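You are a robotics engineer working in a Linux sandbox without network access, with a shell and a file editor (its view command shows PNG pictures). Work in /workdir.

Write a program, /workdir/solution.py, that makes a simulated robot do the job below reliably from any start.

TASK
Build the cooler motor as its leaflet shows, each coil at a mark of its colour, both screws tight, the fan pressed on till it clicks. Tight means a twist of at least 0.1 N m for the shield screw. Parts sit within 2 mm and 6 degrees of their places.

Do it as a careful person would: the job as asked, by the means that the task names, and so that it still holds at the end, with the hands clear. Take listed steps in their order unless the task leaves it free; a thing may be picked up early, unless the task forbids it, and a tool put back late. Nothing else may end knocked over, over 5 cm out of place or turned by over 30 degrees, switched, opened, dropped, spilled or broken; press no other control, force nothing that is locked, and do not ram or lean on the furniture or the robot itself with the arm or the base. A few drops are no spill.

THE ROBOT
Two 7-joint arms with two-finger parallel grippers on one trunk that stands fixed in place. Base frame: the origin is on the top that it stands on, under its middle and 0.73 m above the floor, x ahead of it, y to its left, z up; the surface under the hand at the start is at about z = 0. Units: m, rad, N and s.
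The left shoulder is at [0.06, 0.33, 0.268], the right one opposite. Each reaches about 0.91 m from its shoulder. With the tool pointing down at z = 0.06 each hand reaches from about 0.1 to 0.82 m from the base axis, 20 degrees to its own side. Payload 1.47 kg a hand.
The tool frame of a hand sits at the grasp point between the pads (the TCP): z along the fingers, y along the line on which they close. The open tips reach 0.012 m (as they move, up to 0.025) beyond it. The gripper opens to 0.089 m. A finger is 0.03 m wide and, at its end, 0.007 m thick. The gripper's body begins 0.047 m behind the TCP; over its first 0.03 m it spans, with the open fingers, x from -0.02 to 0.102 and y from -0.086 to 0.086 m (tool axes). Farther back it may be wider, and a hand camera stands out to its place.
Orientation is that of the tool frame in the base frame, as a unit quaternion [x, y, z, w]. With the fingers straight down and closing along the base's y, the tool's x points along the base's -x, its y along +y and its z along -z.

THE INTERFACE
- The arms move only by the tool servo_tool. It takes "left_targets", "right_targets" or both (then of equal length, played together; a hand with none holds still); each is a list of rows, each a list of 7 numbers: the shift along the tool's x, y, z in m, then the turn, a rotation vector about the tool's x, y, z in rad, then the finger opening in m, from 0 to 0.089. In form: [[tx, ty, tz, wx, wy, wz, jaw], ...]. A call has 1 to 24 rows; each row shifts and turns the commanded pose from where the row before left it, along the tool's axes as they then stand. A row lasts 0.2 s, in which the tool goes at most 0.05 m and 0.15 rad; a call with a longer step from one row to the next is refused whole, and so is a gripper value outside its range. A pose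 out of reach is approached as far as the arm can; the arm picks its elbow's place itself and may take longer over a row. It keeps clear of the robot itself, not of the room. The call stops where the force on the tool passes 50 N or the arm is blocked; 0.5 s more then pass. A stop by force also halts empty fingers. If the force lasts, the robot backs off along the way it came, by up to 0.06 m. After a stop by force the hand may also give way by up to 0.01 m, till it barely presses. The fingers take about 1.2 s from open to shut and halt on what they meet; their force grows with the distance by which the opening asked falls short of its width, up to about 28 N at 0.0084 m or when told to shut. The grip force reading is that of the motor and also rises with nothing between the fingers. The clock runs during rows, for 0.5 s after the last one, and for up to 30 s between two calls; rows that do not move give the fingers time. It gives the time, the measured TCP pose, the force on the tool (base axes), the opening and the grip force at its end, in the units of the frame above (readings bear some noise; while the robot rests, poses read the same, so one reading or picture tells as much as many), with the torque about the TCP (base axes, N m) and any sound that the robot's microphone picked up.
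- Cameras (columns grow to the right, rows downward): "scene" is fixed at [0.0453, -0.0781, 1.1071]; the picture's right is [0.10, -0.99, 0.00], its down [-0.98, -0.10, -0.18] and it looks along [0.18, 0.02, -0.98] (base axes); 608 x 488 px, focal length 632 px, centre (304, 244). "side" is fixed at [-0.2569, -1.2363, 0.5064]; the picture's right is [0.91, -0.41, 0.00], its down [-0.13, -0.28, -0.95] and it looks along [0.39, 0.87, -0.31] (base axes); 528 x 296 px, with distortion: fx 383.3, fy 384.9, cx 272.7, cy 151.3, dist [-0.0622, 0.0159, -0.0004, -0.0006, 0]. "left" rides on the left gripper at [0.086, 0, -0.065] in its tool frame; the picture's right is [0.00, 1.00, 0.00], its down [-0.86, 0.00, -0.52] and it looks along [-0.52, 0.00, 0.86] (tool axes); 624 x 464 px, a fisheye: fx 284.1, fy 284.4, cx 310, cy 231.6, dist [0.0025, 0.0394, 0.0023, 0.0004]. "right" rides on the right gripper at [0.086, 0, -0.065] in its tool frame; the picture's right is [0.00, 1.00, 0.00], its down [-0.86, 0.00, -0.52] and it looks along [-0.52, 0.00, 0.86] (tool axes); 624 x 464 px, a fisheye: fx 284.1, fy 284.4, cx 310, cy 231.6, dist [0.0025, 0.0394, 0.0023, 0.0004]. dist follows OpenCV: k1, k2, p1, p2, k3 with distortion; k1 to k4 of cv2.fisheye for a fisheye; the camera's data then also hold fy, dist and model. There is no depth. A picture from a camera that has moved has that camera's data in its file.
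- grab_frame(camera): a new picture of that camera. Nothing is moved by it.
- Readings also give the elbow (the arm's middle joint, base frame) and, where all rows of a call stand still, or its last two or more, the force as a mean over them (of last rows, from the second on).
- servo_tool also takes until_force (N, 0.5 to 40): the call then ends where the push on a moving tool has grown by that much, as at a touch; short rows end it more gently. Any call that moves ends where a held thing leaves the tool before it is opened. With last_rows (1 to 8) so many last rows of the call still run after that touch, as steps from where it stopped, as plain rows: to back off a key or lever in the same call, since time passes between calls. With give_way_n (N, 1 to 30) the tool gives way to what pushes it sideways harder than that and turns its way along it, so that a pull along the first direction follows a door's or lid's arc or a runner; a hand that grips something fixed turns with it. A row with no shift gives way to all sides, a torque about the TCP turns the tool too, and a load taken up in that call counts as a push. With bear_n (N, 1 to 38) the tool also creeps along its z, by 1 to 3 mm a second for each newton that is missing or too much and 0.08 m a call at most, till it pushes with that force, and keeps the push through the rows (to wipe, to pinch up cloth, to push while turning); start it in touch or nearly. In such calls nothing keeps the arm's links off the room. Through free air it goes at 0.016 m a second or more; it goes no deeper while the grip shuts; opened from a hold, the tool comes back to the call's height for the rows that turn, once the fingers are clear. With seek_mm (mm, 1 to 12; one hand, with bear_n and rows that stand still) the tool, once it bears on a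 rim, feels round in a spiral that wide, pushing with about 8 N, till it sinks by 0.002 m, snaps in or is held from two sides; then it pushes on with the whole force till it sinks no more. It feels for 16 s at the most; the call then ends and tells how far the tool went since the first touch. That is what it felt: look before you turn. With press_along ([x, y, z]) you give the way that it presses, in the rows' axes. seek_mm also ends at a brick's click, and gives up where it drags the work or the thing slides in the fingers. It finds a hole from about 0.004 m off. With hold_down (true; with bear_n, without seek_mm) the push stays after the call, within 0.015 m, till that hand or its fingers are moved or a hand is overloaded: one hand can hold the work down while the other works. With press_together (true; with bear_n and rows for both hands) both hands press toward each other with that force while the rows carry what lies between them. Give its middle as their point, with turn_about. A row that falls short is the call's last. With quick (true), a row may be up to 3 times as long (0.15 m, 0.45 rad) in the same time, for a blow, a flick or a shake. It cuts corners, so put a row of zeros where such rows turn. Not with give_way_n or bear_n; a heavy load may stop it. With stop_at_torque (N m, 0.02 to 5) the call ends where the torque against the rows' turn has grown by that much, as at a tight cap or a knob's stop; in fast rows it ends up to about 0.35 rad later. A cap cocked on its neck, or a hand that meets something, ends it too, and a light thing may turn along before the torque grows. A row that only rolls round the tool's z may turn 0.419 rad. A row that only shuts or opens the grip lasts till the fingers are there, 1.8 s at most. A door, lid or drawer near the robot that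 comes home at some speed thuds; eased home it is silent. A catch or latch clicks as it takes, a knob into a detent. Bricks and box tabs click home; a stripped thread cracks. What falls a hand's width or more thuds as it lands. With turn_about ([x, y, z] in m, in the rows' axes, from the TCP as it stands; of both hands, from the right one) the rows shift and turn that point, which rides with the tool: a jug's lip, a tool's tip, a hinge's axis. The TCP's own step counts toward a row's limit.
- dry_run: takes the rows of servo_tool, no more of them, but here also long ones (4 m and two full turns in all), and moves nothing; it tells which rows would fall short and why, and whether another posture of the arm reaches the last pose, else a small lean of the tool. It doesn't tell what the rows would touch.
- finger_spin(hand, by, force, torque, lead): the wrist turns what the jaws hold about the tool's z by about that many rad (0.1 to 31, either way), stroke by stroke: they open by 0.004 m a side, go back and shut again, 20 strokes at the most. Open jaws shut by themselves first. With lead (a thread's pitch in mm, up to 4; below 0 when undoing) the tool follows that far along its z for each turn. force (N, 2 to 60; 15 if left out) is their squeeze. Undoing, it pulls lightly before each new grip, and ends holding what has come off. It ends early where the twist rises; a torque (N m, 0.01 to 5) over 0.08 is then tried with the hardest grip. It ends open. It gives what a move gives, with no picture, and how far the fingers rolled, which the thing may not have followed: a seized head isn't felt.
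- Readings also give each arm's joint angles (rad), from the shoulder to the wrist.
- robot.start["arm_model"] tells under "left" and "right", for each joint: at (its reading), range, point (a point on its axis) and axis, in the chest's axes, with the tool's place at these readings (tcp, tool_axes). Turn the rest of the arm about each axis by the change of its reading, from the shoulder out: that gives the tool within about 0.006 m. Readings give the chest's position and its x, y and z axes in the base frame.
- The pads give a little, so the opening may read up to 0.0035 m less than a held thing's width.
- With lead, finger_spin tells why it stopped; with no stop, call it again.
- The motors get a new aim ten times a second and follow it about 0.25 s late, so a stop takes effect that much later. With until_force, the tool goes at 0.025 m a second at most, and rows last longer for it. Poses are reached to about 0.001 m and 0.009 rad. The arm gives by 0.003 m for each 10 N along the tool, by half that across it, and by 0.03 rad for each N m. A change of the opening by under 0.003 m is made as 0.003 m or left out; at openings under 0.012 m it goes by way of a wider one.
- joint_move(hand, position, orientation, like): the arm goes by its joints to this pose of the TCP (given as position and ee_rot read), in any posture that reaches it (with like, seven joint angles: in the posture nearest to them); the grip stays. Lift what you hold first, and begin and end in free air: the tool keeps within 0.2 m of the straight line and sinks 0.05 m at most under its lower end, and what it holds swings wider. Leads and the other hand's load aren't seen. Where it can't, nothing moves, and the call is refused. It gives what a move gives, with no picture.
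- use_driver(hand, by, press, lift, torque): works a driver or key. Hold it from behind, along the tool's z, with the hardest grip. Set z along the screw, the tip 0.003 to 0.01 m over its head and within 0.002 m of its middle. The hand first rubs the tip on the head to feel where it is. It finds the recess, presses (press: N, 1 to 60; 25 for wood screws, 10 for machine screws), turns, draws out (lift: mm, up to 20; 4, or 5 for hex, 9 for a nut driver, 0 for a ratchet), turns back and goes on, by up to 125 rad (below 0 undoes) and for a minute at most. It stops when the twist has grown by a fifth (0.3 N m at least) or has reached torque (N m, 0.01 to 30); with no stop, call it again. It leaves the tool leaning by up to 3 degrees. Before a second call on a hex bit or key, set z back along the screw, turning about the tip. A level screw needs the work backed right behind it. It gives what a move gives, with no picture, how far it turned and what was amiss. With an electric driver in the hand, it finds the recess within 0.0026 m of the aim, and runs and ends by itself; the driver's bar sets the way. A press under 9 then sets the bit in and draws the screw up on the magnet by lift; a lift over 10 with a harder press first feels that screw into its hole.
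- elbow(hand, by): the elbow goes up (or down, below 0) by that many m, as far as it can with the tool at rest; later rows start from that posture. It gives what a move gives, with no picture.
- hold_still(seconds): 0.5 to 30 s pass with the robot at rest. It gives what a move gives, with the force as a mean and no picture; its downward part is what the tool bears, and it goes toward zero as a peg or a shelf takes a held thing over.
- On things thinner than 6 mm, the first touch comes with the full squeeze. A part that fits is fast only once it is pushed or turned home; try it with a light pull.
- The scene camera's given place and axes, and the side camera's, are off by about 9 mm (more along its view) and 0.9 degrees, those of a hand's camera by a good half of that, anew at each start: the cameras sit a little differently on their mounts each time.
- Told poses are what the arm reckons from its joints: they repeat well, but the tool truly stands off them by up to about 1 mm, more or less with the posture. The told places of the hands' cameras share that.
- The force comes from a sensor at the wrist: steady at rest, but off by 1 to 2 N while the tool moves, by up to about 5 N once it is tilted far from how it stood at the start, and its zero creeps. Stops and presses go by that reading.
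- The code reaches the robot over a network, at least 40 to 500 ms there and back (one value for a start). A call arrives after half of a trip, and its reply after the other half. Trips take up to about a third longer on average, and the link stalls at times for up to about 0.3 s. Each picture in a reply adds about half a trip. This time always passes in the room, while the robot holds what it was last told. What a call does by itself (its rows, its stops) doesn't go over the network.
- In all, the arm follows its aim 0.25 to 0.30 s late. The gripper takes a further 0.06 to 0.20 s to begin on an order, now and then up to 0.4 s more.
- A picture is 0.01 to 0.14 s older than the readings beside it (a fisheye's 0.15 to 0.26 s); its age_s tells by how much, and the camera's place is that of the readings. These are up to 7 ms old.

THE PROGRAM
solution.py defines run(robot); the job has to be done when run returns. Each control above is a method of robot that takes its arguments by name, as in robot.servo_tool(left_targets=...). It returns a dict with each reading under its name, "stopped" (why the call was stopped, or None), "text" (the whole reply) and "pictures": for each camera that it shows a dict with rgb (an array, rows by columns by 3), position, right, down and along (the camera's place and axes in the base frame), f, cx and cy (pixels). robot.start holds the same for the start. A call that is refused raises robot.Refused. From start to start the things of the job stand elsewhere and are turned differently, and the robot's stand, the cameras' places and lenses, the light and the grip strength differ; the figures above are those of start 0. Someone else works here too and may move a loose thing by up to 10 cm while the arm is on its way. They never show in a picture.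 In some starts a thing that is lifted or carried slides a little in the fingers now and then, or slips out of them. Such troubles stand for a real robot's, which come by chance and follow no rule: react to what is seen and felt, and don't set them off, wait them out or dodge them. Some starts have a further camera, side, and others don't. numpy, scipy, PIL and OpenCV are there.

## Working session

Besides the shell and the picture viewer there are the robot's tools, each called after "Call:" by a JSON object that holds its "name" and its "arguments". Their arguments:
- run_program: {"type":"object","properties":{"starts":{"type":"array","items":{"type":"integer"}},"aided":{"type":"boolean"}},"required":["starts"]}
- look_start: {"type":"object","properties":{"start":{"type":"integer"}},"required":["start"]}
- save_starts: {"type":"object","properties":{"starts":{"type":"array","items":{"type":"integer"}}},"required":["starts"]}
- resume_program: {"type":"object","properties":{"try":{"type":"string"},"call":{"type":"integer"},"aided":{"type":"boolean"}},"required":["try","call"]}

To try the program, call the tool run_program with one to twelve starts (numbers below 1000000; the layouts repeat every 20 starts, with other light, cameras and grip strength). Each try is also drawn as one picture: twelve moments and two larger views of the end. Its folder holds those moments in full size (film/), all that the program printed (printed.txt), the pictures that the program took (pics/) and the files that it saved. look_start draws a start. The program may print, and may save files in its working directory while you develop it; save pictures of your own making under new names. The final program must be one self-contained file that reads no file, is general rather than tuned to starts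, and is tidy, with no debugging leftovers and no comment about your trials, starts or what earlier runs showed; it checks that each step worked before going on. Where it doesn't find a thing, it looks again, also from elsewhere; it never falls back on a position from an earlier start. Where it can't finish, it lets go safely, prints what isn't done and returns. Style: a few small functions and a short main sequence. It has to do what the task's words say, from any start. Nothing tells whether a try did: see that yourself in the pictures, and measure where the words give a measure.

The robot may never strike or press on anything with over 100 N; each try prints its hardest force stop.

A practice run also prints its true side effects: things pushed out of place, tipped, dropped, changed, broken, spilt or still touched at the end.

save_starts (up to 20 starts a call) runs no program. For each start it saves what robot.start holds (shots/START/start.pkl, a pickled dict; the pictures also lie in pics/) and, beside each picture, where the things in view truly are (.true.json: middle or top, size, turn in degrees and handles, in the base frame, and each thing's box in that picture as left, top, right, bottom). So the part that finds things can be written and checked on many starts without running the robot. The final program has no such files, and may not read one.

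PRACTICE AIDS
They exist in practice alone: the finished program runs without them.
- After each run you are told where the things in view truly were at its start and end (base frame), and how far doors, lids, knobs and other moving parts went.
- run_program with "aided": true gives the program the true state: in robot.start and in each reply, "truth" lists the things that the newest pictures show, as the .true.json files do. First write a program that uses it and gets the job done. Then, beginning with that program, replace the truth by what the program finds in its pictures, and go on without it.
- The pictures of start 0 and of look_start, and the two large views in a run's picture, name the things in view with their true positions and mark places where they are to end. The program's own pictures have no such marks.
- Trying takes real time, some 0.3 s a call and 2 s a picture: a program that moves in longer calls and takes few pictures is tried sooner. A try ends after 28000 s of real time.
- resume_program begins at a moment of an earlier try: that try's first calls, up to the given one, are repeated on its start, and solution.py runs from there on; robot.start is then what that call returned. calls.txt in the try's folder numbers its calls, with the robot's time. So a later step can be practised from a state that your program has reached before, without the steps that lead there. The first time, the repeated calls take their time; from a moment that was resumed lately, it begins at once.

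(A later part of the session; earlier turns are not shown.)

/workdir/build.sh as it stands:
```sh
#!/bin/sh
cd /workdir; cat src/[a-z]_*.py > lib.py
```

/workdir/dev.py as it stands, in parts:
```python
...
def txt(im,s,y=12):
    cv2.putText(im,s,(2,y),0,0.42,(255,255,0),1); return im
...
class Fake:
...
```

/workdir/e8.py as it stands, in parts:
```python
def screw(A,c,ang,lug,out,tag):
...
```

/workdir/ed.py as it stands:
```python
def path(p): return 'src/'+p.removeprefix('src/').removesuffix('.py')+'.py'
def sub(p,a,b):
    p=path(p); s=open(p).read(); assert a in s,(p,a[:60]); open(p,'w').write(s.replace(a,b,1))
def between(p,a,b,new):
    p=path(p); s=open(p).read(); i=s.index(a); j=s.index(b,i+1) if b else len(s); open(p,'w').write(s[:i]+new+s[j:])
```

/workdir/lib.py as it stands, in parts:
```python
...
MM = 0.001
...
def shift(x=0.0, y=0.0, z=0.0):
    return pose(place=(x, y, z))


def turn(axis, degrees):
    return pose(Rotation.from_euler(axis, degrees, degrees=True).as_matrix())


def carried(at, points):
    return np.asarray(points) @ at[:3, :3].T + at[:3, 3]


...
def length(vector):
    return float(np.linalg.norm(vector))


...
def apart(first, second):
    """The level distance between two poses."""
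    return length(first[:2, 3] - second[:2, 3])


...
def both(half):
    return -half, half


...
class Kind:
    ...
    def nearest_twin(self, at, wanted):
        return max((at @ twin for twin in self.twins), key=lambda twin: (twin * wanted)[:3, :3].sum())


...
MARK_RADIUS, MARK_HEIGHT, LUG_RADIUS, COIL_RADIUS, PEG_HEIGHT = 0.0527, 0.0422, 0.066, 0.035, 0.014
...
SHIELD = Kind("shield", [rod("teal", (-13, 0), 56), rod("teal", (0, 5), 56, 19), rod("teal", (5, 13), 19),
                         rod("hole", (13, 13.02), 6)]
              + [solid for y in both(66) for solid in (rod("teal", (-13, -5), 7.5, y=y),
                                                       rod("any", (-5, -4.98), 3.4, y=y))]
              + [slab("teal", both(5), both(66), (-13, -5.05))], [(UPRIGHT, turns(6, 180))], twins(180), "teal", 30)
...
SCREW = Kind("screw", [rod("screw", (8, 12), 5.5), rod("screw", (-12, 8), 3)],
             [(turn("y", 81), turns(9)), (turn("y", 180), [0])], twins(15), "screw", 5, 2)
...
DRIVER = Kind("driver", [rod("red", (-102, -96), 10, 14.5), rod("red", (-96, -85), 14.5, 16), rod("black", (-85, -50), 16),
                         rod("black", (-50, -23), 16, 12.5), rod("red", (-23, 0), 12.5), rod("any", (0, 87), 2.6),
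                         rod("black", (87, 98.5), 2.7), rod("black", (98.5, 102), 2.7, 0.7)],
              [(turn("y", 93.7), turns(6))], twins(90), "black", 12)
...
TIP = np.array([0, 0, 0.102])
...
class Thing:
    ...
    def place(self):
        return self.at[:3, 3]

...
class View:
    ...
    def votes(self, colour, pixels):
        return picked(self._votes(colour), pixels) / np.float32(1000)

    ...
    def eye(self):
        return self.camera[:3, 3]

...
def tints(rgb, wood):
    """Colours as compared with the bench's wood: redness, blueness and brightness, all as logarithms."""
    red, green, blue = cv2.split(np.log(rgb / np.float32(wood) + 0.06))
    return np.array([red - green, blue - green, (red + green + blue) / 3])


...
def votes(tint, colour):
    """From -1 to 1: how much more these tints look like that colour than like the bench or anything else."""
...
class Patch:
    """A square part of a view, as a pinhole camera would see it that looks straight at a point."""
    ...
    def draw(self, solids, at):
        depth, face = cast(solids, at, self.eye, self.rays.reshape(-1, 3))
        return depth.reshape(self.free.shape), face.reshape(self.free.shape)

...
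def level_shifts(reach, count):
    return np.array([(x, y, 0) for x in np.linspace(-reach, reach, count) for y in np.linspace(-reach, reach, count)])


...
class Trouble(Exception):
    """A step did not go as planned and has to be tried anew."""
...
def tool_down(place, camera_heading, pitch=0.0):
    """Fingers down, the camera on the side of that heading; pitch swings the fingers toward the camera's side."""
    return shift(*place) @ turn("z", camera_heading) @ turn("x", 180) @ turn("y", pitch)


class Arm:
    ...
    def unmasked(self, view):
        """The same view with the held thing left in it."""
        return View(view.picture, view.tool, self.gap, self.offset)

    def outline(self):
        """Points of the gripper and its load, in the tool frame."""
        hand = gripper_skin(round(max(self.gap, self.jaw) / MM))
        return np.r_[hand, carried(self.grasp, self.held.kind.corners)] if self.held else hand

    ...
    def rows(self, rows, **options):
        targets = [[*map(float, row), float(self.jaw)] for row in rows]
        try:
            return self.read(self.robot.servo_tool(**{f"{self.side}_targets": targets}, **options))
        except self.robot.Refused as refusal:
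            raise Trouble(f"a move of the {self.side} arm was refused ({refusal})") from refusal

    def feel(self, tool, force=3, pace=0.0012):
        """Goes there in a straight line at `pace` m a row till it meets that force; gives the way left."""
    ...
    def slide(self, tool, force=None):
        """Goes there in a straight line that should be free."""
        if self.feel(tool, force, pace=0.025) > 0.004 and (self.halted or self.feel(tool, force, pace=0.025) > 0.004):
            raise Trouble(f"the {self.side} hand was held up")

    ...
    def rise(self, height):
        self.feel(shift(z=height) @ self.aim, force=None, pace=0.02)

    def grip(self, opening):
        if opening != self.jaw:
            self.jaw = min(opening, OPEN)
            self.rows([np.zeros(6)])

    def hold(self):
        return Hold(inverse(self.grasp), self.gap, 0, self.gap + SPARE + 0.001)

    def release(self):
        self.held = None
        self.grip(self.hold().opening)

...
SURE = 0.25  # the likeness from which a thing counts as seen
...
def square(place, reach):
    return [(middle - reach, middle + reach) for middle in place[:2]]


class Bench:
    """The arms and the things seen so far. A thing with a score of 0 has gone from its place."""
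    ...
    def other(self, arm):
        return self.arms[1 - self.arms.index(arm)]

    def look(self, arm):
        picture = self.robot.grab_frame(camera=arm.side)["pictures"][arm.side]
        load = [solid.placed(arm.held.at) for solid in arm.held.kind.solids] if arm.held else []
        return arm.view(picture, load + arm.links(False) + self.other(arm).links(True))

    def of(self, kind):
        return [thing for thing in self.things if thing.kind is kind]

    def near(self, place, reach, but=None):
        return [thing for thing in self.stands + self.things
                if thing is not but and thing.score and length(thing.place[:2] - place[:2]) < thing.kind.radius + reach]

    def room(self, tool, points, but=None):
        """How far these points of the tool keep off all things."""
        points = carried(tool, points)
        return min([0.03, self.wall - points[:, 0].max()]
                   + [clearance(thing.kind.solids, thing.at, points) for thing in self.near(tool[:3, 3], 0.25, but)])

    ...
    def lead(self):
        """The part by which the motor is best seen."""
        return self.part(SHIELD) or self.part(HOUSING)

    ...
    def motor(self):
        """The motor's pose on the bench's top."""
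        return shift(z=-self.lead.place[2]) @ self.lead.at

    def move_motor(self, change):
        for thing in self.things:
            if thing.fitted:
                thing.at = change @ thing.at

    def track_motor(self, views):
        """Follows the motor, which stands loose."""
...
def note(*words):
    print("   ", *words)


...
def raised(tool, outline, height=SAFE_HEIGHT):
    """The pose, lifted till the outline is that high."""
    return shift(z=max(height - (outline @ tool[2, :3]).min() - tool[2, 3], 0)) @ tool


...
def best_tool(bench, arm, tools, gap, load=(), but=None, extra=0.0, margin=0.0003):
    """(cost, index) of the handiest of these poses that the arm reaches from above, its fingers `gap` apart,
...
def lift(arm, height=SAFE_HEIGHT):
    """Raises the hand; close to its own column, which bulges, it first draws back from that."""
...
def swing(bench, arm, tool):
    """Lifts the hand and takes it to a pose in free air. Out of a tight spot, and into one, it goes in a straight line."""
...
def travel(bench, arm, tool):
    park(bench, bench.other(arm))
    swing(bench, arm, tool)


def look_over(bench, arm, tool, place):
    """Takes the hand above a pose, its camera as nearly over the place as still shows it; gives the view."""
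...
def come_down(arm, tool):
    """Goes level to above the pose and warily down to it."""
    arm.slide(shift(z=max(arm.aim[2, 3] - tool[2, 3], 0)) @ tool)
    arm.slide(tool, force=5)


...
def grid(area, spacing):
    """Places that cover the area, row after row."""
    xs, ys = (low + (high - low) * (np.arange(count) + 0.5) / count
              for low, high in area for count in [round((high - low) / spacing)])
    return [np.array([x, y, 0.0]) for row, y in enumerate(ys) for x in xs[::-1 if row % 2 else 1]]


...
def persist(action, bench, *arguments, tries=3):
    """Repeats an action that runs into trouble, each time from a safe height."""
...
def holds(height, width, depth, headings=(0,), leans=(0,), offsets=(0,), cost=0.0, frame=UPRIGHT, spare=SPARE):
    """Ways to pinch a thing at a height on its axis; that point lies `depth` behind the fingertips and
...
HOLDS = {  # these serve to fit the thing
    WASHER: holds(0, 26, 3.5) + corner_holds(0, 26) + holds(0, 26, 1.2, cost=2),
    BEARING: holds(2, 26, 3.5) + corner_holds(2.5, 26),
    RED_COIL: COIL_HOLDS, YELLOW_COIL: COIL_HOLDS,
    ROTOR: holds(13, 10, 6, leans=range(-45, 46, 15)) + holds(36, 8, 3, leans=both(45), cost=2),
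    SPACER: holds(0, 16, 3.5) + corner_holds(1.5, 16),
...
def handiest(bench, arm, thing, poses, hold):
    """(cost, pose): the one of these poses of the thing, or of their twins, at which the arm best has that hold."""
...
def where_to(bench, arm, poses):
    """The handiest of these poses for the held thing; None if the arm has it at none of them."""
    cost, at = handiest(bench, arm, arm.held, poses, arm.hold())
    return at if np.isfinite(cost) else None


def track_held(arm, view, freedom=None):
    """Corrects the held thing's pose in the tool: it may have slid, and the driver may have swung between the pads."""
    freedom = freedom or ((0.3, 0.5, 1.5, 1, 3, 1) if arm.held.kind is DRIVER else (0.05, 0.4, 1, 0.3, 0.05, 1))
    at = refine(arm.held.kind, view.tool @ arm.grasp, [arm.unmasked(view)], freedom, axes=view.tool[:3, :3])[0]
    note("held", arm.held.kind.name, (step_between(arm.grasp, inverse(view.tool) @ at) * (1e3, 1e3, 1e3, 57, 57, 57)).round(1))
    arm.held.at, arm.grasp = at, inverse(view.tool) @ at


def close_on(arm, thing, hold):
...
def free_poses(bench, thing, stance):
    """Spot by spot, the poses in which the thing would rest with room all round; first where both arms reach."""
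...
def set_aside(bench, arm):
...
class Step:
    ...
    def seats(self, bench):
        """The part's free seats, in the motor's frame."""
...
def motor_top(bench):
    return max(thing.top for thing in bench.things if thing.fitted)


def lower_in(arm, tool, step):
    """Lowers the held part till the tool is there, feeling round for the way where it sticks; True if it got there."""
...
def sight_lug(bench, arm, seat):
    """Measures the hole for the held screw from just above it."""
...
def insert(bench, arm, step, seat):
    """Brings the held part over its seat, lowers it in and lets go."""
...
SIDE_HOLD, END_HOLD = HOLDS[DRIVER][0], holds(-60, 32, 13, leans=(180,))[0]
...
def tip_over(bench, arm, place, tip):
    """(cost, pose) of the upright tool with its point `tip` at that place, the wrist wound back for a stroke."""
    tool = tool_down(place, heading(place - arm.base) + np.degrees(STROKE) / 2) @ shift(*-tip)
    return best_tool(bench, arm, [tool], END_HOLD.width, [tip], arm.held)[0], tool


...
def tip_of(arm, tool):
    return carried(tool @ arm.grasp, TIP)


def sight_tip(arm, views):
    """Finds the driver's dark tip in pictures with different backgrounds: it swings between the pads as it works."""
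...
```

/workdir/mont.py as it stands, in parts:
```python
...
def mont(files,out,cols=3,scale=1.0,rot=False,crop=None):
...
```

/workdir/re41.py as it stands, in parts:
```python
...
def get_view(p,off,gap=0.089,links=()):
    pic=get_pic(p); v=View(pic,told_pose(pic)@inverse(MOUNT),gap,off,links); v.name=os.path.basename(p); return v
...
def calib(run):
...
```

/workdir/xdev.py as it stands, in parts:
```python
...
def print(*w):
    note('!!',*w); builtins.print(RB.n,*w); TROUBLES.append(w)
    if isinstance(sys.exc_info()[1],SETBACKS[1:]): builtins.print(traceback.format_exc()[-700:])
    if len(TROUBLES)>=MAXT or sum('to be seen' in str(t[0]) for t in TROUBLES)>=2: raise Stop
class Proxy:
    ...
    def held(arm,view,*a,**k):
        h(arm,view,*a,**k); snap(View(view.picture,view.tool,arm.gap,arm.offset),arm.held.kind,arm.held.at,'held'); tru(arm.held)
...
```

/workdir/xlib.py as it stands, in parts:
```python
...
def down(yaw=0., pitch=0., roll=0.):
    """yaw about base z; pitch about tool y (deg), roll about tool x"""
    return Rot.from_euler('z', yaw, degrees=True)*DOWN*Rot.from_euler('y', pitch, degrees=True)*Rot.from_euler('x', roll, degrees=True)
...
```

```bash
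cd /workdir && python - <<'E'
from ed import sub, between
sub('e_bench','''        hiding = self.near(lead.place, reach, lead)
''','''        held = [arm.held for arm in self.arms]  # each view has a held thing masked where it then was
        hiding = [thing for thing in self.near(lead.place, reach, lead) if thing not in held]
''')
between('h_fitting','def insert(','def snap_on','''def insert(bench, arm, step, seat):
    """Brings the held part over its seat and lowers it in."""
    def tool():
        return shift(z=step.drop * MM) @ bench.motor @ seat @ inverse(arm.grasp)

    thing, views = arm.held, [look_over(bench, arm, tool(), bench.lead.place)]
    for gap in (0.012, 0.004):
        bench.track_motor(views)
        track_held(arm, views[-1])
        come_down(arm, raised(tool(), arm.outline(), motor_top(bench) + gap))
        views += [bench.look(arm)] if len(views) < 2 else []
    if step.kind is SCREW:
        sight_lug(bench, arm, seat)
        come_down(arm, shift(z=0.016) @ tool())
    thing.tried += (tool(),)
    if not lower_in(arm, tool(), step):
        lift(arm)
        if len(thing.tried) % 2:
            set_aside(bench, arm)
        raise Trouble(f"the {thing.kind.name} would not go in")
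    if step.kind is SHIELD:
        arm.feel(tool(), force=6)  # nothing but the screws will centre it
    elif step.kind is not SCREW and apart(arm.tool, tool()) > 0.0015:
        bench.move_motor(shift(*(arm.tool - tool())[:2, 3]))


''')
sub('h_fitting','''    tool = loose.at @ hold.tool
    arm.grip(hold.opening)
''','''    tool = loose.at @ hold.tool
    thing.score /= 2  # should this fail again and again, the part has to be looked for
    arm.grip(hold.opening)
''')
sub('h_fitting','''    insert(bench, arm, step, inverse(bench.motor) @ shift(z=-step.drop * MM) @ goal)
''','''    thing, hold, seat = arm.held, arm.hold(), inverse(bench.motor) @ shift(z=-step.drop * MM) @ goal
    arm.clicked = False
    try:
        insert(bench, arm, step, seat)
    except Trouble as trouble:
        if thing.score or apart(thing.at, bench.motor @ seat) > 0.03:
            raise
        print(f"{trouble} over its seat; feeling whether it is in")
    thing.at, thing.fitted, thing.score = bench.motor @ seat, True, 1.0
    bench.unchecked, arm.held = (arm, thing, hold), None
    arm.grip(hold.opening)
''')
sub('h_fitting','"""Puts a part into one of its seats."""','"""Puts a part into one of its seats and lets go."""')
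sub('h_fitting','if not sits and proud > -0.0025:','if not sits and proud > -0.0025 and thing.score > SURE:')

between('i_driving','SIDE_HOLD, END_HOLD','def tip_over','''SIDE_HOLD, (END_HOLD, FLAT_HOLD) = HOLDS[DRIVER][0], holds(-60, 32, 13, leans=(180, -90))
PIVOT = np.array([0, 0, 0.012])  # held from behind, the driver can swing between the pads about this point of the tool
STROKE = 1.5 * np.pi  # three quarters of a turn, so that the bit meets the cross again
LOOSE_RECESS, TIGHT_RECESS = 0.0572, 0.0512  # the tip's height in the screw before and after


def meeting(arm):
    """The driver's pose for passing it on from this arm, which has it from the side."""
    side = np.sign(arm.base[1])
    return tool_down((0.33, side * 0.11, 0.22), side * 90, -45) @ inverse(SIDE_HOLD.tool)


def from_behind(arm):
    """Whether the arm holds the driver by the end of its handle."""
    return length(carried(inverse(arm.grasp), PIVOT) - END_HOLD.tool[:3, 3]) < 0.03


def hand_over(bench, giver):
    """Passes the driver to the other hand, which takes it from behind."""
    taker, thing, at = bench.other(giver), giver.held, meeting(giver)
    taken = max((at @ twin @ END_HOLD.tool for twin in DRIVER.twins), key=lambda tool: tool[0, 0])
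    travel(bench, giver, at @ SIDE_HOLD.tool)
    track_held(giver, bench.look(giver), (2, 0.3, 2, 1, 4, 1))
    giver.slide(DRIVER.nearest_twin(at, thing.at) @ inverse(giver.grasp))
    taker.grip(END_HOLD.width + 0.025)
    swing(bench, taker, taken @ shift(z=-0.1))
    try:
        giver.rows([np.zeros(6)])
        taker.slide(taken, force=5)
        thing.at = taken @ inverse(END_HOLD.tool)
        close_on(taker, thing, END_HOLD)
    except Trouble:
        taker.slide(taken @ shift(z=-0.1))
        raise
    giver.held = None
    giver.grip(0.06)
    giver.slide(giver.aim @ shift(z=-0.1))
    return taker


''')
between('i_driving','def tip_of','def sight_tip','''def tip_of(arm, tool):
    return carried(tool @ arm.grasp, TIP)


def swung(degrees):
    return shift(*PIVOT) @ turn("y", degrees) @ shift(*-PIVOT)


def sight_handle(bench, arm):
    """Notices by the red ends of its handle if the driver has swung far between the pads."""
    def redness(grasp):
        return red[DRIVER.colours[patch.draw(DRIVER.solids, view.tool @ grasp)[1]] == "red"].sum()

    view = arm.unmasked(bench.look(arm))
    patch = Patch(view, carried(view.tool, PIVOT), 0.09, 70)
    red = votes(tints(patch.rgb, patch.wood), "red") * patch.free
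    grasp = max((swung(angle) @ shift(z=slid * MM) @ inverse(END_HOLD.tool)
                 for angle in range(-70, 71, 2) for slid in range(-12, 13, 3)), key=redness)
    note("handle", (carried(grasp, TIP) * 1e3).round(1), (tip_of(arm, np.eye(4)) * 1e3).round(1))
    if length(carried(grasp, TIP) - tip_of(arm, np.eye(4))) > 0.015:
        arm.grasp = grasp


''')
sub('i_driving','[tip - (0, 0, 0.012)]','[tip - PIVOT]')
sub('i_driving','different backgrounds: it swings between the pads as it works.','different backgrounds.')
between('i_driving','def gauge','def aim','''def touch_bench(arm, tool):
    """Comes down to a pose at which the driver's tip should meet the bench; that tells how far it stands out."""
    come_down(arm, shift(z=0.025) @ tool)
    if arm.feel(shift(z=-0.02) @ tool) < 0.002:
        raise Trouble("the driver's tip did not meet the bench")
    note("driver longer by", round(tip_of(arm, arm.tool)[2] * 1e3, 1))
    arm.grasp = shift(z=tip_of(arm, arm.tool)[2]) @ arm.grasp


def swivel(arm, degrees):
    """With its tip pressed on the bench, swings the driver between the pads to that angle from the tool's axis."""
    x, _, z = tip_of(arm, np.eye(4)) - PIVOT
    angles, rest = np.linspace(np.arctan2(x, z), np.radians(degrees), 15), [np.zeros(6)] * 4
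    steps = -np.hypot(x, z) * np.diff([np.sin(angles), np.cos(angles)]).T
    arm.rows(rest + [(across, 0, along, 0, 0, 0) for across, along in steps] + rest, bear_n=4)
    arm.aim, arm.grasp = arm.tool, swung(degrees - np.degrees(angles[0])) @ arm.grasp


def gauge(bench, arm, screw):
    """Sets the driver straight in the hand and measures it there, on the bench near the screw."""
    def on_spot():
        return tip_over(bench, arm, spot, tip_of(arm, np.eye(4)))

    def straight():
        return abs(tip_of(arm, np.eye(4))[0]) < 0.004

    sight_handle(bench, arm)
    spots = sorted(grid(square(screw.place, 0.16), 0.04), key=lambda spot: length(spot - screw.place))
    for spot in (spot for spot in spots if bench.room(shift(*spot), level_shifts(0.01, 3), arm.held) > 0.025):
        if on_spot()[0] < 4:
            break
    travel(bench, arm, raised(on_spot()[1], arm.outline()))
    for _ in range(3):
        touch_bench(arm, on_spot()[1])
        if not straight():
            swivel(arm, 0)
            touch_bench(arm, on_spot()[1])
        arm.rise(0.03)
        view = bench.look(arm)
        arm.slide(shift(0.008, 0.008, 0.01) @ arm.aim)
        sight_tip(arm, [view, bench.look(arm)])
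        if straight():
            break


''')
sub('i_driving','''    screw.tried += (arm.tool,)
    for _ in range(12):''','''    for _ in range(12):''')
sub('i_driving','''        if not arm.halted:
            raise Trouble("the driver has slid in the hand or off the screw")
''','''        if not arm.halted or before < level - 0.003:
            raise Trouble("the driver has slid in the hand or off the screw")
        screw.tried += (start,)
''')
sub('i_driving','''def return_driver(bench):''','''def lay_flat(bench, arm):
    """Lays down the driver that is held from behind: its tip goes on the bench, then its handle is swung down."""
    sight_handle(bench, arm)
    for poses in free_poses(bench, arm.held, 0):
        for at in poses:
            cost, at = handiest(bench, arm, arm.held, [at], FLAT_HOLD)
            low = at @ FLAT_HOLD.tool
            high = shift(*carried(at, TIP) * (1, 1, 0) - tip_of(arm, low)) @ low
            if cost < 5 and best_tool(bench, arm, [high], arm.gap, but=arm.held)[0] < 5:
                travel(bench, arm, raised(high, arm.outline()))
                touch_bench(arm, high)
                swivel(arm, -30)
                arm.grasp = inverse(FLAT_HOLD.tool)
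                if arm.feel(low, force=10, pace=0.005) > 0.006:
                    raise Trouble("the driver would not lie down")
                arm.release()
                return lift(arm)
    raise Trouble("there is no spot for the driver")


def return_driver(bench):''')
sub('i_driving','''    if arm and from_behind(arm):
        arm = hand_over(bench, arm)
    if arm and where_to(bench, arm, poses) is None:''','''    if arm and from_behind(arm):
        lay_flat(bench, arm)
    elif arm and where_to(bench, arm, poses) is None:''')
E
./build.sh; cat > t101.py <<'E'
from re41 import *
import lib
print(END_HOLD.tool.round(3),FLAT_HOLD.tool.round(3),SIDE_HOLD.tool.round(3),sep='\n')
run='041_start107'; O=calib(run); P=f'/workdir/runs/{run}/pics/'
B=Bench(Fake(107)); A=B.arms[0]; A.offset=O['left']; A.gap=0.031; A.held=Thing(DRIVER,np.eye(4),1); ims=[]
for n in (751,756,861,888,893,915,973,1004,1093,1128):
    v=get_view(P+f'{n}_left',O['left'],.031); B.look=lambda arm:v; A.grasp=shift(z=1); t=time.time(); print(n,end=''); sight_handle(B,A)
    print(from_behind(A),round(time.time()-t,1))
    p=Patch(v,carried(v.tool,PIVOT),0.09,330); im=np.clip(255*(np.maximum(p.rgb,0)/200)**(1/1.8),0,255).astype(np.uint8)
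    f=DRIVER.regions[p.draw(DRIVER.solids,v.tool@A.grasp)[1]]; e=(f!=np.roll(f,1,0))|(f!=np.roll(f,1,1)); im[e]=im[e]*.5+np.array([0,127,0]); ims.append(txt(np.ascontiguousarray(im),v.name))
mont(ims,'v/a.jpg',5)
E
python t101.py | tail -34 | cut -c1-120
```

```text
[[-1.     0.     0.    -0.   ]
 [ 0.    -1.     0.    -0.   ]
 [ 0.     0.     1.    -0.072]
 [ 0.     0.     0.     1.   ]]
[[ 0.     0.    -1.     0.012]
 [-0.    -1.    -0.     0.   ]
 [-1.     0.    -0.    -0.06 ]
 [ 0.     0.     0.     1.   ]]
[[ 0.     0.     1.    -0.015]
 [ 0.    -1.    -0.     0.   ]
 [ 1.     0.    -0.    -0.014]
 [ 0.     0.     0.     1.   ]]
751    handle [-11.5   0.  176.2] [   0.    0. 1102.]
True 0.6
756    handle [-11.5   0.  176.2] [   0.    0. 1102.]
True 0.6
861    handle [-17.2   0.  175.7] [   0.    0. 1102.]
True 0.4
888    handle [-27.5   0.  168.2] [   0.    0. 1102.]
True 0.6
893    handle [-27.5   0.  168.2] [   0.    0. 1102.]
True 0.6
915    handle [-58.3   0.  156.3] [   0.    0. 1102.]
True 0.6
973    handle [-58.3   0.  156.3] [   0.    0. 1102.]
True 0.6
1004    handle [-53.2   0.  158.3] [   0.    0. 1102.]
True 0.6
1093    handle [-102.1    0.   125.4] [   0.    0. 1102.]
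True 0.6
1128    handle [-98.1   0.  128.9] [   0.    0. 1102.]
True 0.6
```

View /workdir/v/a.jpg

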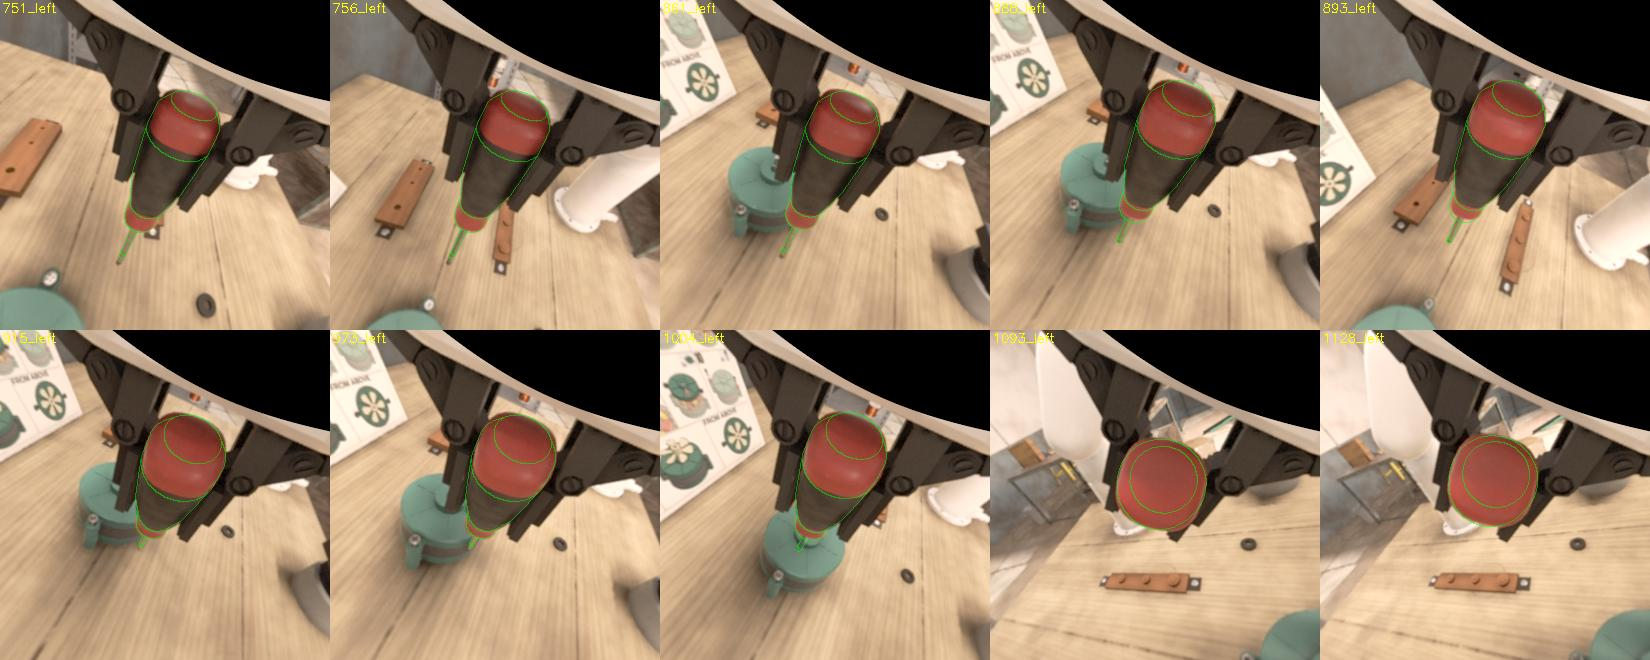

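```bash
cd /workdir && python - <<'E'
from ed import sub
sub('i_driving','length(carried(inverse(arm.grasp), PIVOT) - END_HOLD.tool[:3, 3]) < 0.03','carried(inverse(arm.grasp), PIVOT)[2] < -0.037')
sub('i_driving','tip_of(arm, np.eye(4))) > 0.015','tip_of(arm, np.eye(4))) > 0.018')
E
cat > x_exp2.py <<'E'

MAXT=10
def real_run(robot):
    bench=Bench(robot); persist(survey,bench)
    for s,y in zip(bench.of(SCREW),both(LUG_RADIUS)): s.real=s.at; s.at=bench.motor@shift(0,y,0.048)
    arm=persist(take_driver,bench,tries=4); screw=bench.of(SCREW)[0]
    def truth(tag):
        bench.look(arm); t=[t for t in RB.truth if 'driver' in t['name']]
        note(tag,(tip_of(arm,np.eye(4))*1e3).round(1),[(x['centre'],x['tilt']) for x in t],arm.held and arm.held.place.round(3))
    for angle in (-5,-25,12):
        gauge(bench,arm,screw); truth('gauged')
        arm.feel(shift(z=-0.06)@arm.aim); g=arm.grasp; swivel(arm,angle); arm.rise(0.03); truth(f'swung {angle}'); arm.grasp=g; lift(arm,0.2)
    gauge(bench,arm,screw); truth('gauged')
    for s in bench.of(SCREW): s.at=s.real
    persist(return_driver,bench,tries=4)
    d=bench.of(DRIVER)[0]; note('home',bench.home[:3,3],d.place); persist(clear_away,bench)
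E
./build.sh && cat lib.py xdev.py x_exp2.py > solution.py && python -c "import solution"
```

```text
(no output)
```

Call:
{"name": "run_program", "arguments": {"starts": [7,13], "aided": true}}

```text
start 7: the program ran to its end; ended at 492 s after 197 calls; force stops 0; side effects: none; picture: runs/042_start7/film.png
truly, at the start (base frame, m): blued spring washer middle [0.24, -0.172, 0.015], turned -90.0 degrees; sealed motor bearing middle [0.24, -0.227, 0.018], turned -90.0 degrees; red pole coil middle [0.265, 0.163, 0.02], turned 106.0 degrees; yellow pole coil middle [0.221, 0.115, 0.02], turned 79.0 degrees; red pole coil middle [0.142, 0.247, 0.02], turned -167.0 degrees; yellow pole coil middle [0.298, 0.216, 0.02], turned -20.0 degrees; red pole coil middle [0.221, 0.255, 0.02], turned 50.0 degrees; yellow pole coil middle [0.331, 0.307, 0.02], turned 112.0 degrees; red pole coil middle [0.18, 0.328, 0.02], turned 40.0 degrees; yellow pole coil middle [0.345, 0.415, 0.02], turned 157.0 degrees; cage rotor middle [0.236, -0.065, 0.042], turned 137.0 degrees; brass rotor spacer middle [0.299, -0.281, 0.005], turned 107.0 degrees; sealed motor bearing middle [0.24, -0.283, 0.018], turned -90.0 degrees; upper motor shield middle [0.435, 0.175, 0.013], turned -10.0 degrees; black water slinger middle [0.167, -0.055, 0.003], turned -138.0 degrees; shield screw middle [0.587, -0.228, 0.004], turned -80.0 degrees
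truly, at the end (base frame, m): blued spring washer middle [0.24, -0.172, 0.015], turned -90.0 degrees; sealed motor bearing middle [0.24, -0.227, 0.018], turned -90.0 degrees; red pole coil middle [0.265, 0.163, 0.02], turned 106.0 degrees; yellow pole coil middle [0.221, 0.115, 0.02], turned 79.0 degrees; red pole coil middle [0.142, 0.247, 0.02], turned -167.0 degrees; yellow pole coil middle [0.298, 0.216, 0.02], turned -20.0 degrees; red pole coil middle [0.221, 0.255, 0.02], turned 50.0 degrees; yellow pole coil middle [0.331, 0.307, 0.02], turned 112.0 degrees; red pole coil middle [0.18, 0.328, 0.02], turned 40.0 degrees; yellow pole coil middle [0.345, 0.415, 0.02], turned 157.0 degrees; cage rotor middle [0.236, -0.065, 0.042], turned 137.0 degrees; brass rotor spacer middle [0.299, -0.281, 0.005], turned 107.0 degrees; sealed motor bearing middle [0.24, -0.283, 0.018], turned -90.0 degrees; upper motor shield middle [0.435, 0.175, 0.013], turned -10.0 degrees; black water slinger middle [0.167, -0.055, 0.003], turned -138.0 degrees; shield screw middle [0.587, -0.228, 0.004], turned -80.0 degrees
      ~~~~~~~~^^^^
  File "solution.py", line 2232, in real_run
    gauge(bench,arm,screw); truth('gauged')
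    ~~~~~^^^^^^^^^^^^^^^^^
  File "solution.py", line 1976, in gauge
    touch_bench(arm, on_spot()[1])
    ~~~~~~~~~~~^^^^^^^^^^^^^^^^^^^
  File "solution.py", line 1942, in touch_bench
    come_down(arm, shift(z=0.025) @ tool)
    ~~~~~~~~~^^^^^^^^^^^^^^^^^^^^^^^^^^^^
  File "solution.py", line 1238, in come_down
    arm.slide(shift(z=max(arm.aim[2, 3] - tool[2, 3], 0)) @ tool)
    ~~~~~~~~~^^^^^^^^^^^^^^^^^^^^^^^^^^^^^^^^^^^^^^^^^^^^^^^^^^^^
  File "solution.py", line 839, in slide
    if self.feel(tool, force, pace=0.025) > 0.004 and (self.halted or self.feel(tool, force, pace=0.025) > 0.004):
       ~~~~~~~~~^^^^^^^^^^^^^^^^^^^^^^^^^
  File "solution.py", line 824, in feel
    stopped = self.rows([step_between(np.eye(4), inverse(a) @ b) for a, b in zip(part, part[1:])],
              ~~~~~~~~~^^^^^^^^^^^^^^^^^^^^^^^^^^^^^^^^^^^^^^^^^^^^^^^^^^^^^^^^^^^^^^^^^^^^^^^^^^^
                        **{"until_force": force} if force else {})["stopped"]
                        ^^^^^^^^^^^^^^^^^^^^^^^^^^^^^^^^^^^^^^^^^^
  File "solution.py", line 813, in rows
    return self.read(self.robot.servo_tool(**{f"{self.side}_targets": targets}, **options))
           ~~~~~~~~~^^^^^^^^^^^^^^^^^^^^^^^^^^^^^^^^^^^^^^^^^^^^^^^^^^^^^^^^^^^^^^^^^^^^^^^
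  File "solution.py", line 724, in read
    raise Trouble(f"the {lost.kind.name} slipped out")
<run_path>.Trouble: the driver slipped out

calls 197 t 491.5 real 755

start 13: the program ran to its end; ended at 635 s after 268 calls; force stops 0; side effects: none; picture: runs/042_start13/film.png
truly, at the start (base frame, m): blued spring washer middle [0.24, -0.472, 0.015], turned -90.0 degrees; sealed motor bearing middle [0.24, -0.527, 0.018], turned -90.0 degrees; red pole coil middle [0.17, -0.189, 0.02], turned 124.0 degrees; yellow pole coil middle [0.313, -0.15, 0.02], turned -6.0 degrees; red pole coil middle [0.245, -0.195, 0.02], turned 0.0 degrees; yellow pole coil middle [0.316, -0.105, 0.02], turned -1.0 degrees; red pole coil middle [0.354, 0.019, 0.02], turned -2.0 degrees; yellow pole coil middle [0.256, -0.089, 0.02], turned 37.0 degrees; red pole coil middle [0.063, -0.105, 0.02], turned -104.0 degrees; yellow pole coil middle [0.207, 0.081, 0.02], turned 175.0 degrees; cage rotor middle [0.153, -0.587, 0.042], turned 118.0 degrees; brass rotor spacer middle [0.211, -0.092, 0.005], turned -95.0 degrees; sealed motor bearing middle [0.24, -0.583, 0.018], turned -90.0 degrees; upper motor shield middle [0.435, -0.125, 0.013], turned -10.0 degrees; black water slinger middle [0.259, -0.336, 0.003], turned 55.0 degrees; shield screw middle [0.296, -0.396, 0.004], turned 50.0 degrees
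truly, at the end (base frame, m): blued spring washer middle [0.24, -0.472, 0.015], turned -90.0 degrees; sealed motor bearing middle [0.24, -0.527, 0.018], turned -90.0 degrees; red pole coil middle [0.17, -0.189, 0.02], turned 124.0 degrees; yellow pole coil middle [0.313, -0.15, 0.02], turned -6.0 degrees; red pole coil middle [0.245, -0.195, 0.02], turned 0.0 degrees; yellow pole coil middle [0.316, -0.105, 0.02], turned -1.0 degrees; red pole coil middle [0.356, -0.031, 0.02], turned -3.0 degrees; yellow pole coil middle [0.256, -0.089, 0.02], turned 37.0 degrees; red pole coil middle [0.063, -0.105, 0.02], turned -104.0 degrees; yellow pole coil middle [0.207, 0.081, 0.02], turned 175.0 degrees; cage rotor middle [0.153, -0.587, 0.042], turned 118.0 degrees; brass rotor spacer middle [0.211, -0.092, 0.005], turned -95.0 degrees; sealed motor bearing middle [0.24, -0.583, 0.018], turned -90.0 degrees; upper motor shield middle [0.435, -0.125, 0.013], turned -10.0 degrees; black water slinger middle [0.259, -0.336, 0.003], turned 55.0 degrees; shield screw middle [0.296, -0.396, 0.004], turned 50.0 degrees
231 the driver would not lie down; trying again
239 the driver would not lie down; trying again
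calls 268 t 635.1 real 1006
```

```bash
cd /workdir && cp final_v1.py solution.py; for s in 7 13; do echo == $s; sed -n '/move screwdriver\|move driver/,$p' runs/042_start$s/log.txt | grep -v "true-est" | tr -s ' ' | sed -e "s/stopped in row/row/" -e "s/(.* hand): the push.*'\]/push]/" | cut -c1-150 | head -75; done
```

```text
== 7
 69 move driver 4.3 ('right', 2.5)
 73 confirm driver 0.69 [ 0.1 -1. 0. 0. 0. 0.2]
 76 confirm driver 0.7 [ 0.1 0.5 -0. 0. 0. -0.1]
 79 gap 28.4 27.5
 82 held driver [-1.3 0.3 2.1 -2. -1.3 -0.1]
 88 gap 30.0 32.0
 91 handle [ -5.9 0. 179.5] [ 0.2 0. 173.6]
 96 . servo_tool l ["row 21 (left hand): the force on the tool changed by as much as was asked; the commanded pose now lies on the row's line, as far 
 96 driver longer by 3.4
 100 tip [ 0. 4.5 177. ] [[-0.1, 4.6], [-0.5, 3.6]]
 101 gauged [ -0.3 4.1 177. ] [] [ 0.343 -0.109 0.142]
 103 . servo_tool l ["row 12 (left hand): the force on the tool changed by as much as was asked; the commanded pose now lies on the row's line, as far
 106 swung -5 [-14.4 4.1 176.4] [] [ 0.346 -0.101 0.13 ]
 108 handle [ -5.9 0. 179.5] [ -0.3 4.1 177. ]
 112 . servo_tool l ["row 24 (left hand): the force on the tool changed by as much as was asked; the commanded pose now lies on the row's line, as far
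 112 driver longer by 0.1
 116 tip [ -1. 3. 177.1] [[-1.5, 2.4], [-1.2, 3.0]]
 117 gauged [ -1.3 2.7 177.1] [] [ 0.341 -0.108 0.141]
 119 . servo_tool l ["row 13 (left hand): the force on the tool changed by as much as was asked; the commanded pose now lies on the row's line, as far
 122 swung -25 [-69.8 2.7 161.6] [] [ 0.35 -0.068 0.131]
 124 handle [-34.9 0. 176. ] [ -1.3 2.7 177.1]
 129 . servo_tool l ["row 4 (left hand): the force on the tool changed by as much as was asked; the commanded pose now lies on the row's line, as far 
 129 driver longer by -5.5
 134 . servo_tool l ["row 3 (left hand): the force on the tool changed by as much as was asked; the commanded pose now lies on the row's line, as far 
 134 driver longer by -4.0
 138 tip [-29.5 1. 170.3] [[-30.0, 0.5], [-30.7, -0.1]]
 141 . servo_tool l ["row 24 (left hand): the force on the tool changed by as much as was asked; the commanded pose now lies on the row's line, as far
 141 driver longer by 0.1
 145 . servo_tool l ["row 24 (left hand): the force on the tool changed by as much as was asked; the commanded pose now lies on the row's line, as far
 145 driver longer by -3.0
 149 tip [-29. 1. 170.3] [[-29.6, 0.6], [-29.4, -0.1]]
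 152 . servo_tool l ["row 24 (left hand): the force on the tool changed by as much as was asked; the commanded pose now lies on the row's line, as far
 152 driver longer by 0.2
 156 . servo_tool l ["row 24 (left hand): the force on the tool changed by as much as was asked; the commanded pose now lies on the row's line, as far
 156 driver longer by -3.0
 160 tip [-29. 1. 170.2] [[-29.7, 0.6], [-30.5, -0.1]]
 161 gauged [-30.1 0.3 170.2] [] [ 0.344 -0.109 0.142]
 163 . servo_tool l ["row 13 (left hand): the force on the tool changed by as much as was asked; the commanded pose now lies on the row's line, as far
 166 swung 12 [ 33.5 0.3 169.5] [] [ 0.332 -0.159 0.129]
 168 handle [-28.6 0. 174.1] [-30.1 0.3 170.2]
 172 . servo_tool l ["row 24 (left hand): the force on the tool changed by as much as was asked; the commanded pose now lies on the row's line, as far
 172 driver longer by 0.1
 177 . servo_tool l ["row 3 (left hand): the force on the tool changed by as much as was asked; the commanded pose now lies on the row's line, as far 
 177 driver longer by -2.9
 181 tip [-29. 1. 170.2] [[-29.8, 0.5], [-30.5, -0.1]]
 184 . servo_tool l ["row 24 (left hand): the force on the tool changed by as much as was asked; the commanded pose now lies on the row's line, as far
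 184 driver longer by -0.0
 188 . servo_tool l ["row 24 (left hand): the force on the tool changed by as much as was asked; the commanded pose now lies on the row's line, as far
 188 driver longer by -2.9
 192 tip [-29. 1. 170.1] [[-29.7, 0.4], [-30.5, -0.1]]
 195 . servo_tool l ["row 24 (left hand): the force on the tool changed by as much as was asked; the commanded pose now lies on the row's line, as far
 195 driver longer by 0.2
 197 . servo_tool l ['row 2 (left hand): the held thing left the tool; the commanded pose is now the measured one'] [ 0. -0.1 0.4]
== 13
 71 move driver inf None
 71 move driver 4.0 ('right', 2.5)
 71 move driver 4.3 ('left', 2.5)
 71 move driver 4.0 ('right', 2.5)
 75 confirm driver 0.77 [-1.2 0.3 0. -0. -0. -0.5]
 78 confirm driver 0.6 [ 3.3 0.1 -0. -0. -0. -2.6]
 81 gap 27.9 27.5
 84 held driver [ 0. 0.2 3.2 -0.3 2.2 -0.1]
 87 . servo_tool r ["row 14 (right hand): the force on the tool changed by as much as was asked; the commanded pose now lies on the row's line, as far
 89 move driver 4.5 ('left', 2.5)
 93 confirm driver 0.71 [ 0.7 -0.5 -0. -0. 0. -0.8]
 96 confirm driver 0.68 [-0.4 -0.6 -0. 0. -0. -0.1]
 99 gap 27.6 27.5
 102 held driver [-2.9 0.5 2.8 -0.6 -1.2 0.5]
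 108 gap 29.6 32.0
 111 handle [ -5.7 0. 176.5] [ 0.4 0. 173.6]
 116 . servo_tool r ["row 21 (right hand): the force on the tool changed by as much as was asked; the commanded pose now lies on the row's line, as fa
 116 driver longer by 3.4
 120 tip [ -1.5 -2. 177. ] [[-1.7, -3.0], [-1.6, -3.0]]
 121 gauged [ -1.6 -3. 177. ] [] [ 0.382 -0.409 0.142]
 123 . servo_tool r ["row 12 (right hand): the force on the tool changed by as much as was asked; the commanded pose now lies on the row's line, as fa
 126 swung -5 [-14.4 -3. 176.4] [] [ 0.378 -0.404 0.13 ]
 128 handle [ -5.7 0. 176.5] [ -1.6 -3. 177. ]
 132 . servo_tool r ["row 24 (right hand): the force on the tool changed by as much as was asked; the commanded pose now lies on the row's line, as fa
 132 driver longer by -0.1
 136 tip [ -1.5 -1.5 176.9] [[-1.7, -2.6], [-1.7, -2.6]]
 137 gauged [ -1.7 -2.6 176.9] [] [ 0.384 -0.408 0.141]
 139 . servo_tool r ["row 13 (right hand): the force on the tool changed by as much as was asked; the commanded pose now lies on the row's line, as fa
 142 swung -25 [-69.7 -2.6 161.5] [] [ 0.363 -0.372 0.132]
 144 handle [-34.2 0. 173. ] [ -1.7 -2.6 176.9]
 148 . servo_tool r ["row 23 (right hand): the force on the tool changed by as much as was asked; the commanded pose now lies on the row's line, as fa
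 148 driver longer by 0.6
 153 . servo_tool r ["row 2 (right hand): the force on the tool changed by as much as was asked; the commanded pose now lies on the row's line, as far
 153 driver longer by -3.7
 157 tip [-30. 1.5 173.5] [[-28.9, 0.2], [-28.8, 0.7]]
 160 . servo_tool r ["row 23 (right hand): the force on the tool changed by as much as was asked; the commanded pose now lies on the row's line, as fa
 160 driver longer by -0.1
 164 . servo_tool r ["row 24 (right hand): the force on the tool changed by as much as was asked; the commanded pose now lies on the row's line, as fa
 164 driver longer by -2.3
 168 tip [-30. 1. 173.6] [[-28.9, 0.0], [-28.9, 0.6]]
 171 . servo_tool r ["row 23 (right hand): the force on the tool changed by as much as was asked; the commanded pose now lies on the row's line, as fa
 171 driver longer by -0.0
 176 . servo_tool r ["row 2 (right hand): the force on the tool changed by as much as was asked; the commanded pose now lies on the row's line, as far
 176 driver longer by -2.7
 180 tip [-30. 1.5 173.5] [[-29.0, 0.2], [-28.8, 0.9]]
 181 gauged [-28.9 0.6 173.5] [] [ 0.383 -0.409 0.141]
 183 . servo_tool r ["row 12 (right hand): the force on the tool changed by as much as was asked; the commanded pose now lies on the row's line, as fa
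 186 swung 12 [ 34.1 0.6 172.5] [] [ 0.408 -0.452 0.132]
 188 handle [-11.5 0. 176.2] [-28.9 0.6 173.5]
 192 . servo_tool r ["row 21 (right hand): the force on the tool changed by as much as was asked; the commanded pose now lies on the row's line, as fa
 192 driver longer by 2.7
 196 . servo_tool r ["row 24 (right hand): the force on the tool changed by as much as was asked; the commanded pose now lies on the row's line, as fa
 196 driver longer by -2.4
 200 tip [ -7.5 0.5 176.3] [[-7.9, -0.1], [-8.0, -0.1]]
 203 . servo_tool r ["row 23 (right hand): the force on the tool changed by as much as was asked; the commanded pose now lies on the row's line, as fa
 203 driver longer by -0.0
 207 . servo_tool r ["row 24 (right hand): the force on the tool changed by as much as was asked; the commanded pose now lies on the row's line, as fa
 207 driver longer by -0.3
 211 tip [ -6.5 0.5 176.2] [[-7.3, -0.1], [-7.3, -0.1]]
 214 . servo_tool r ["row 23 (right hand): the force on the tool changed by as much as was asked; the commanded pose now lies on the row's line, as fa
 214 driver longer by 0.2
 218 . servo_tool r ["row 24 (right hand): the force on the tool changed by as much as was asked; the commanded pose now lies on the row's line, as fa
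 218 driver longer by -0.2
 222 tip [ -6. 0.5 176.3] [[-6.6, -0.1], [-6.7, -0.2]]
 223 gauged [ -6.7 -0.1 176.3] [] [ 0.383 -0.409 0.142]
 225 handle [-11.5 0. 176.2] [ -6.7 -0.1 176.3]
 229 . servo_tool r ["row 23 (right hand): the force on the tool changed by as much as was asked; the commanded pose now lies on the row's line, as fa
 229 driver longer by -0.2
 231 . servo_tool r ["row 4 (right hand): the force on the tool changed by as much as was asked; the commanded pose now lies on the row's line, as far
 231 !! the driver would not lie down; trying again
 232 handle [-39.8 0. 171.7] [-162. 0. 11.6]
 237 . servo_tool r ["row 24 (right hand): the force on the tool changed by as much as was asked; the commanded pose now lies on the row's line, as fa
 237 driver longer by -0.5
 239 . servo_tool r ["row 5 (right hand): the force on the tool changed by as much as was asked; the commanded pose now lies on the row's line, as far
 239 !! the driver would not lie down; trying again
```

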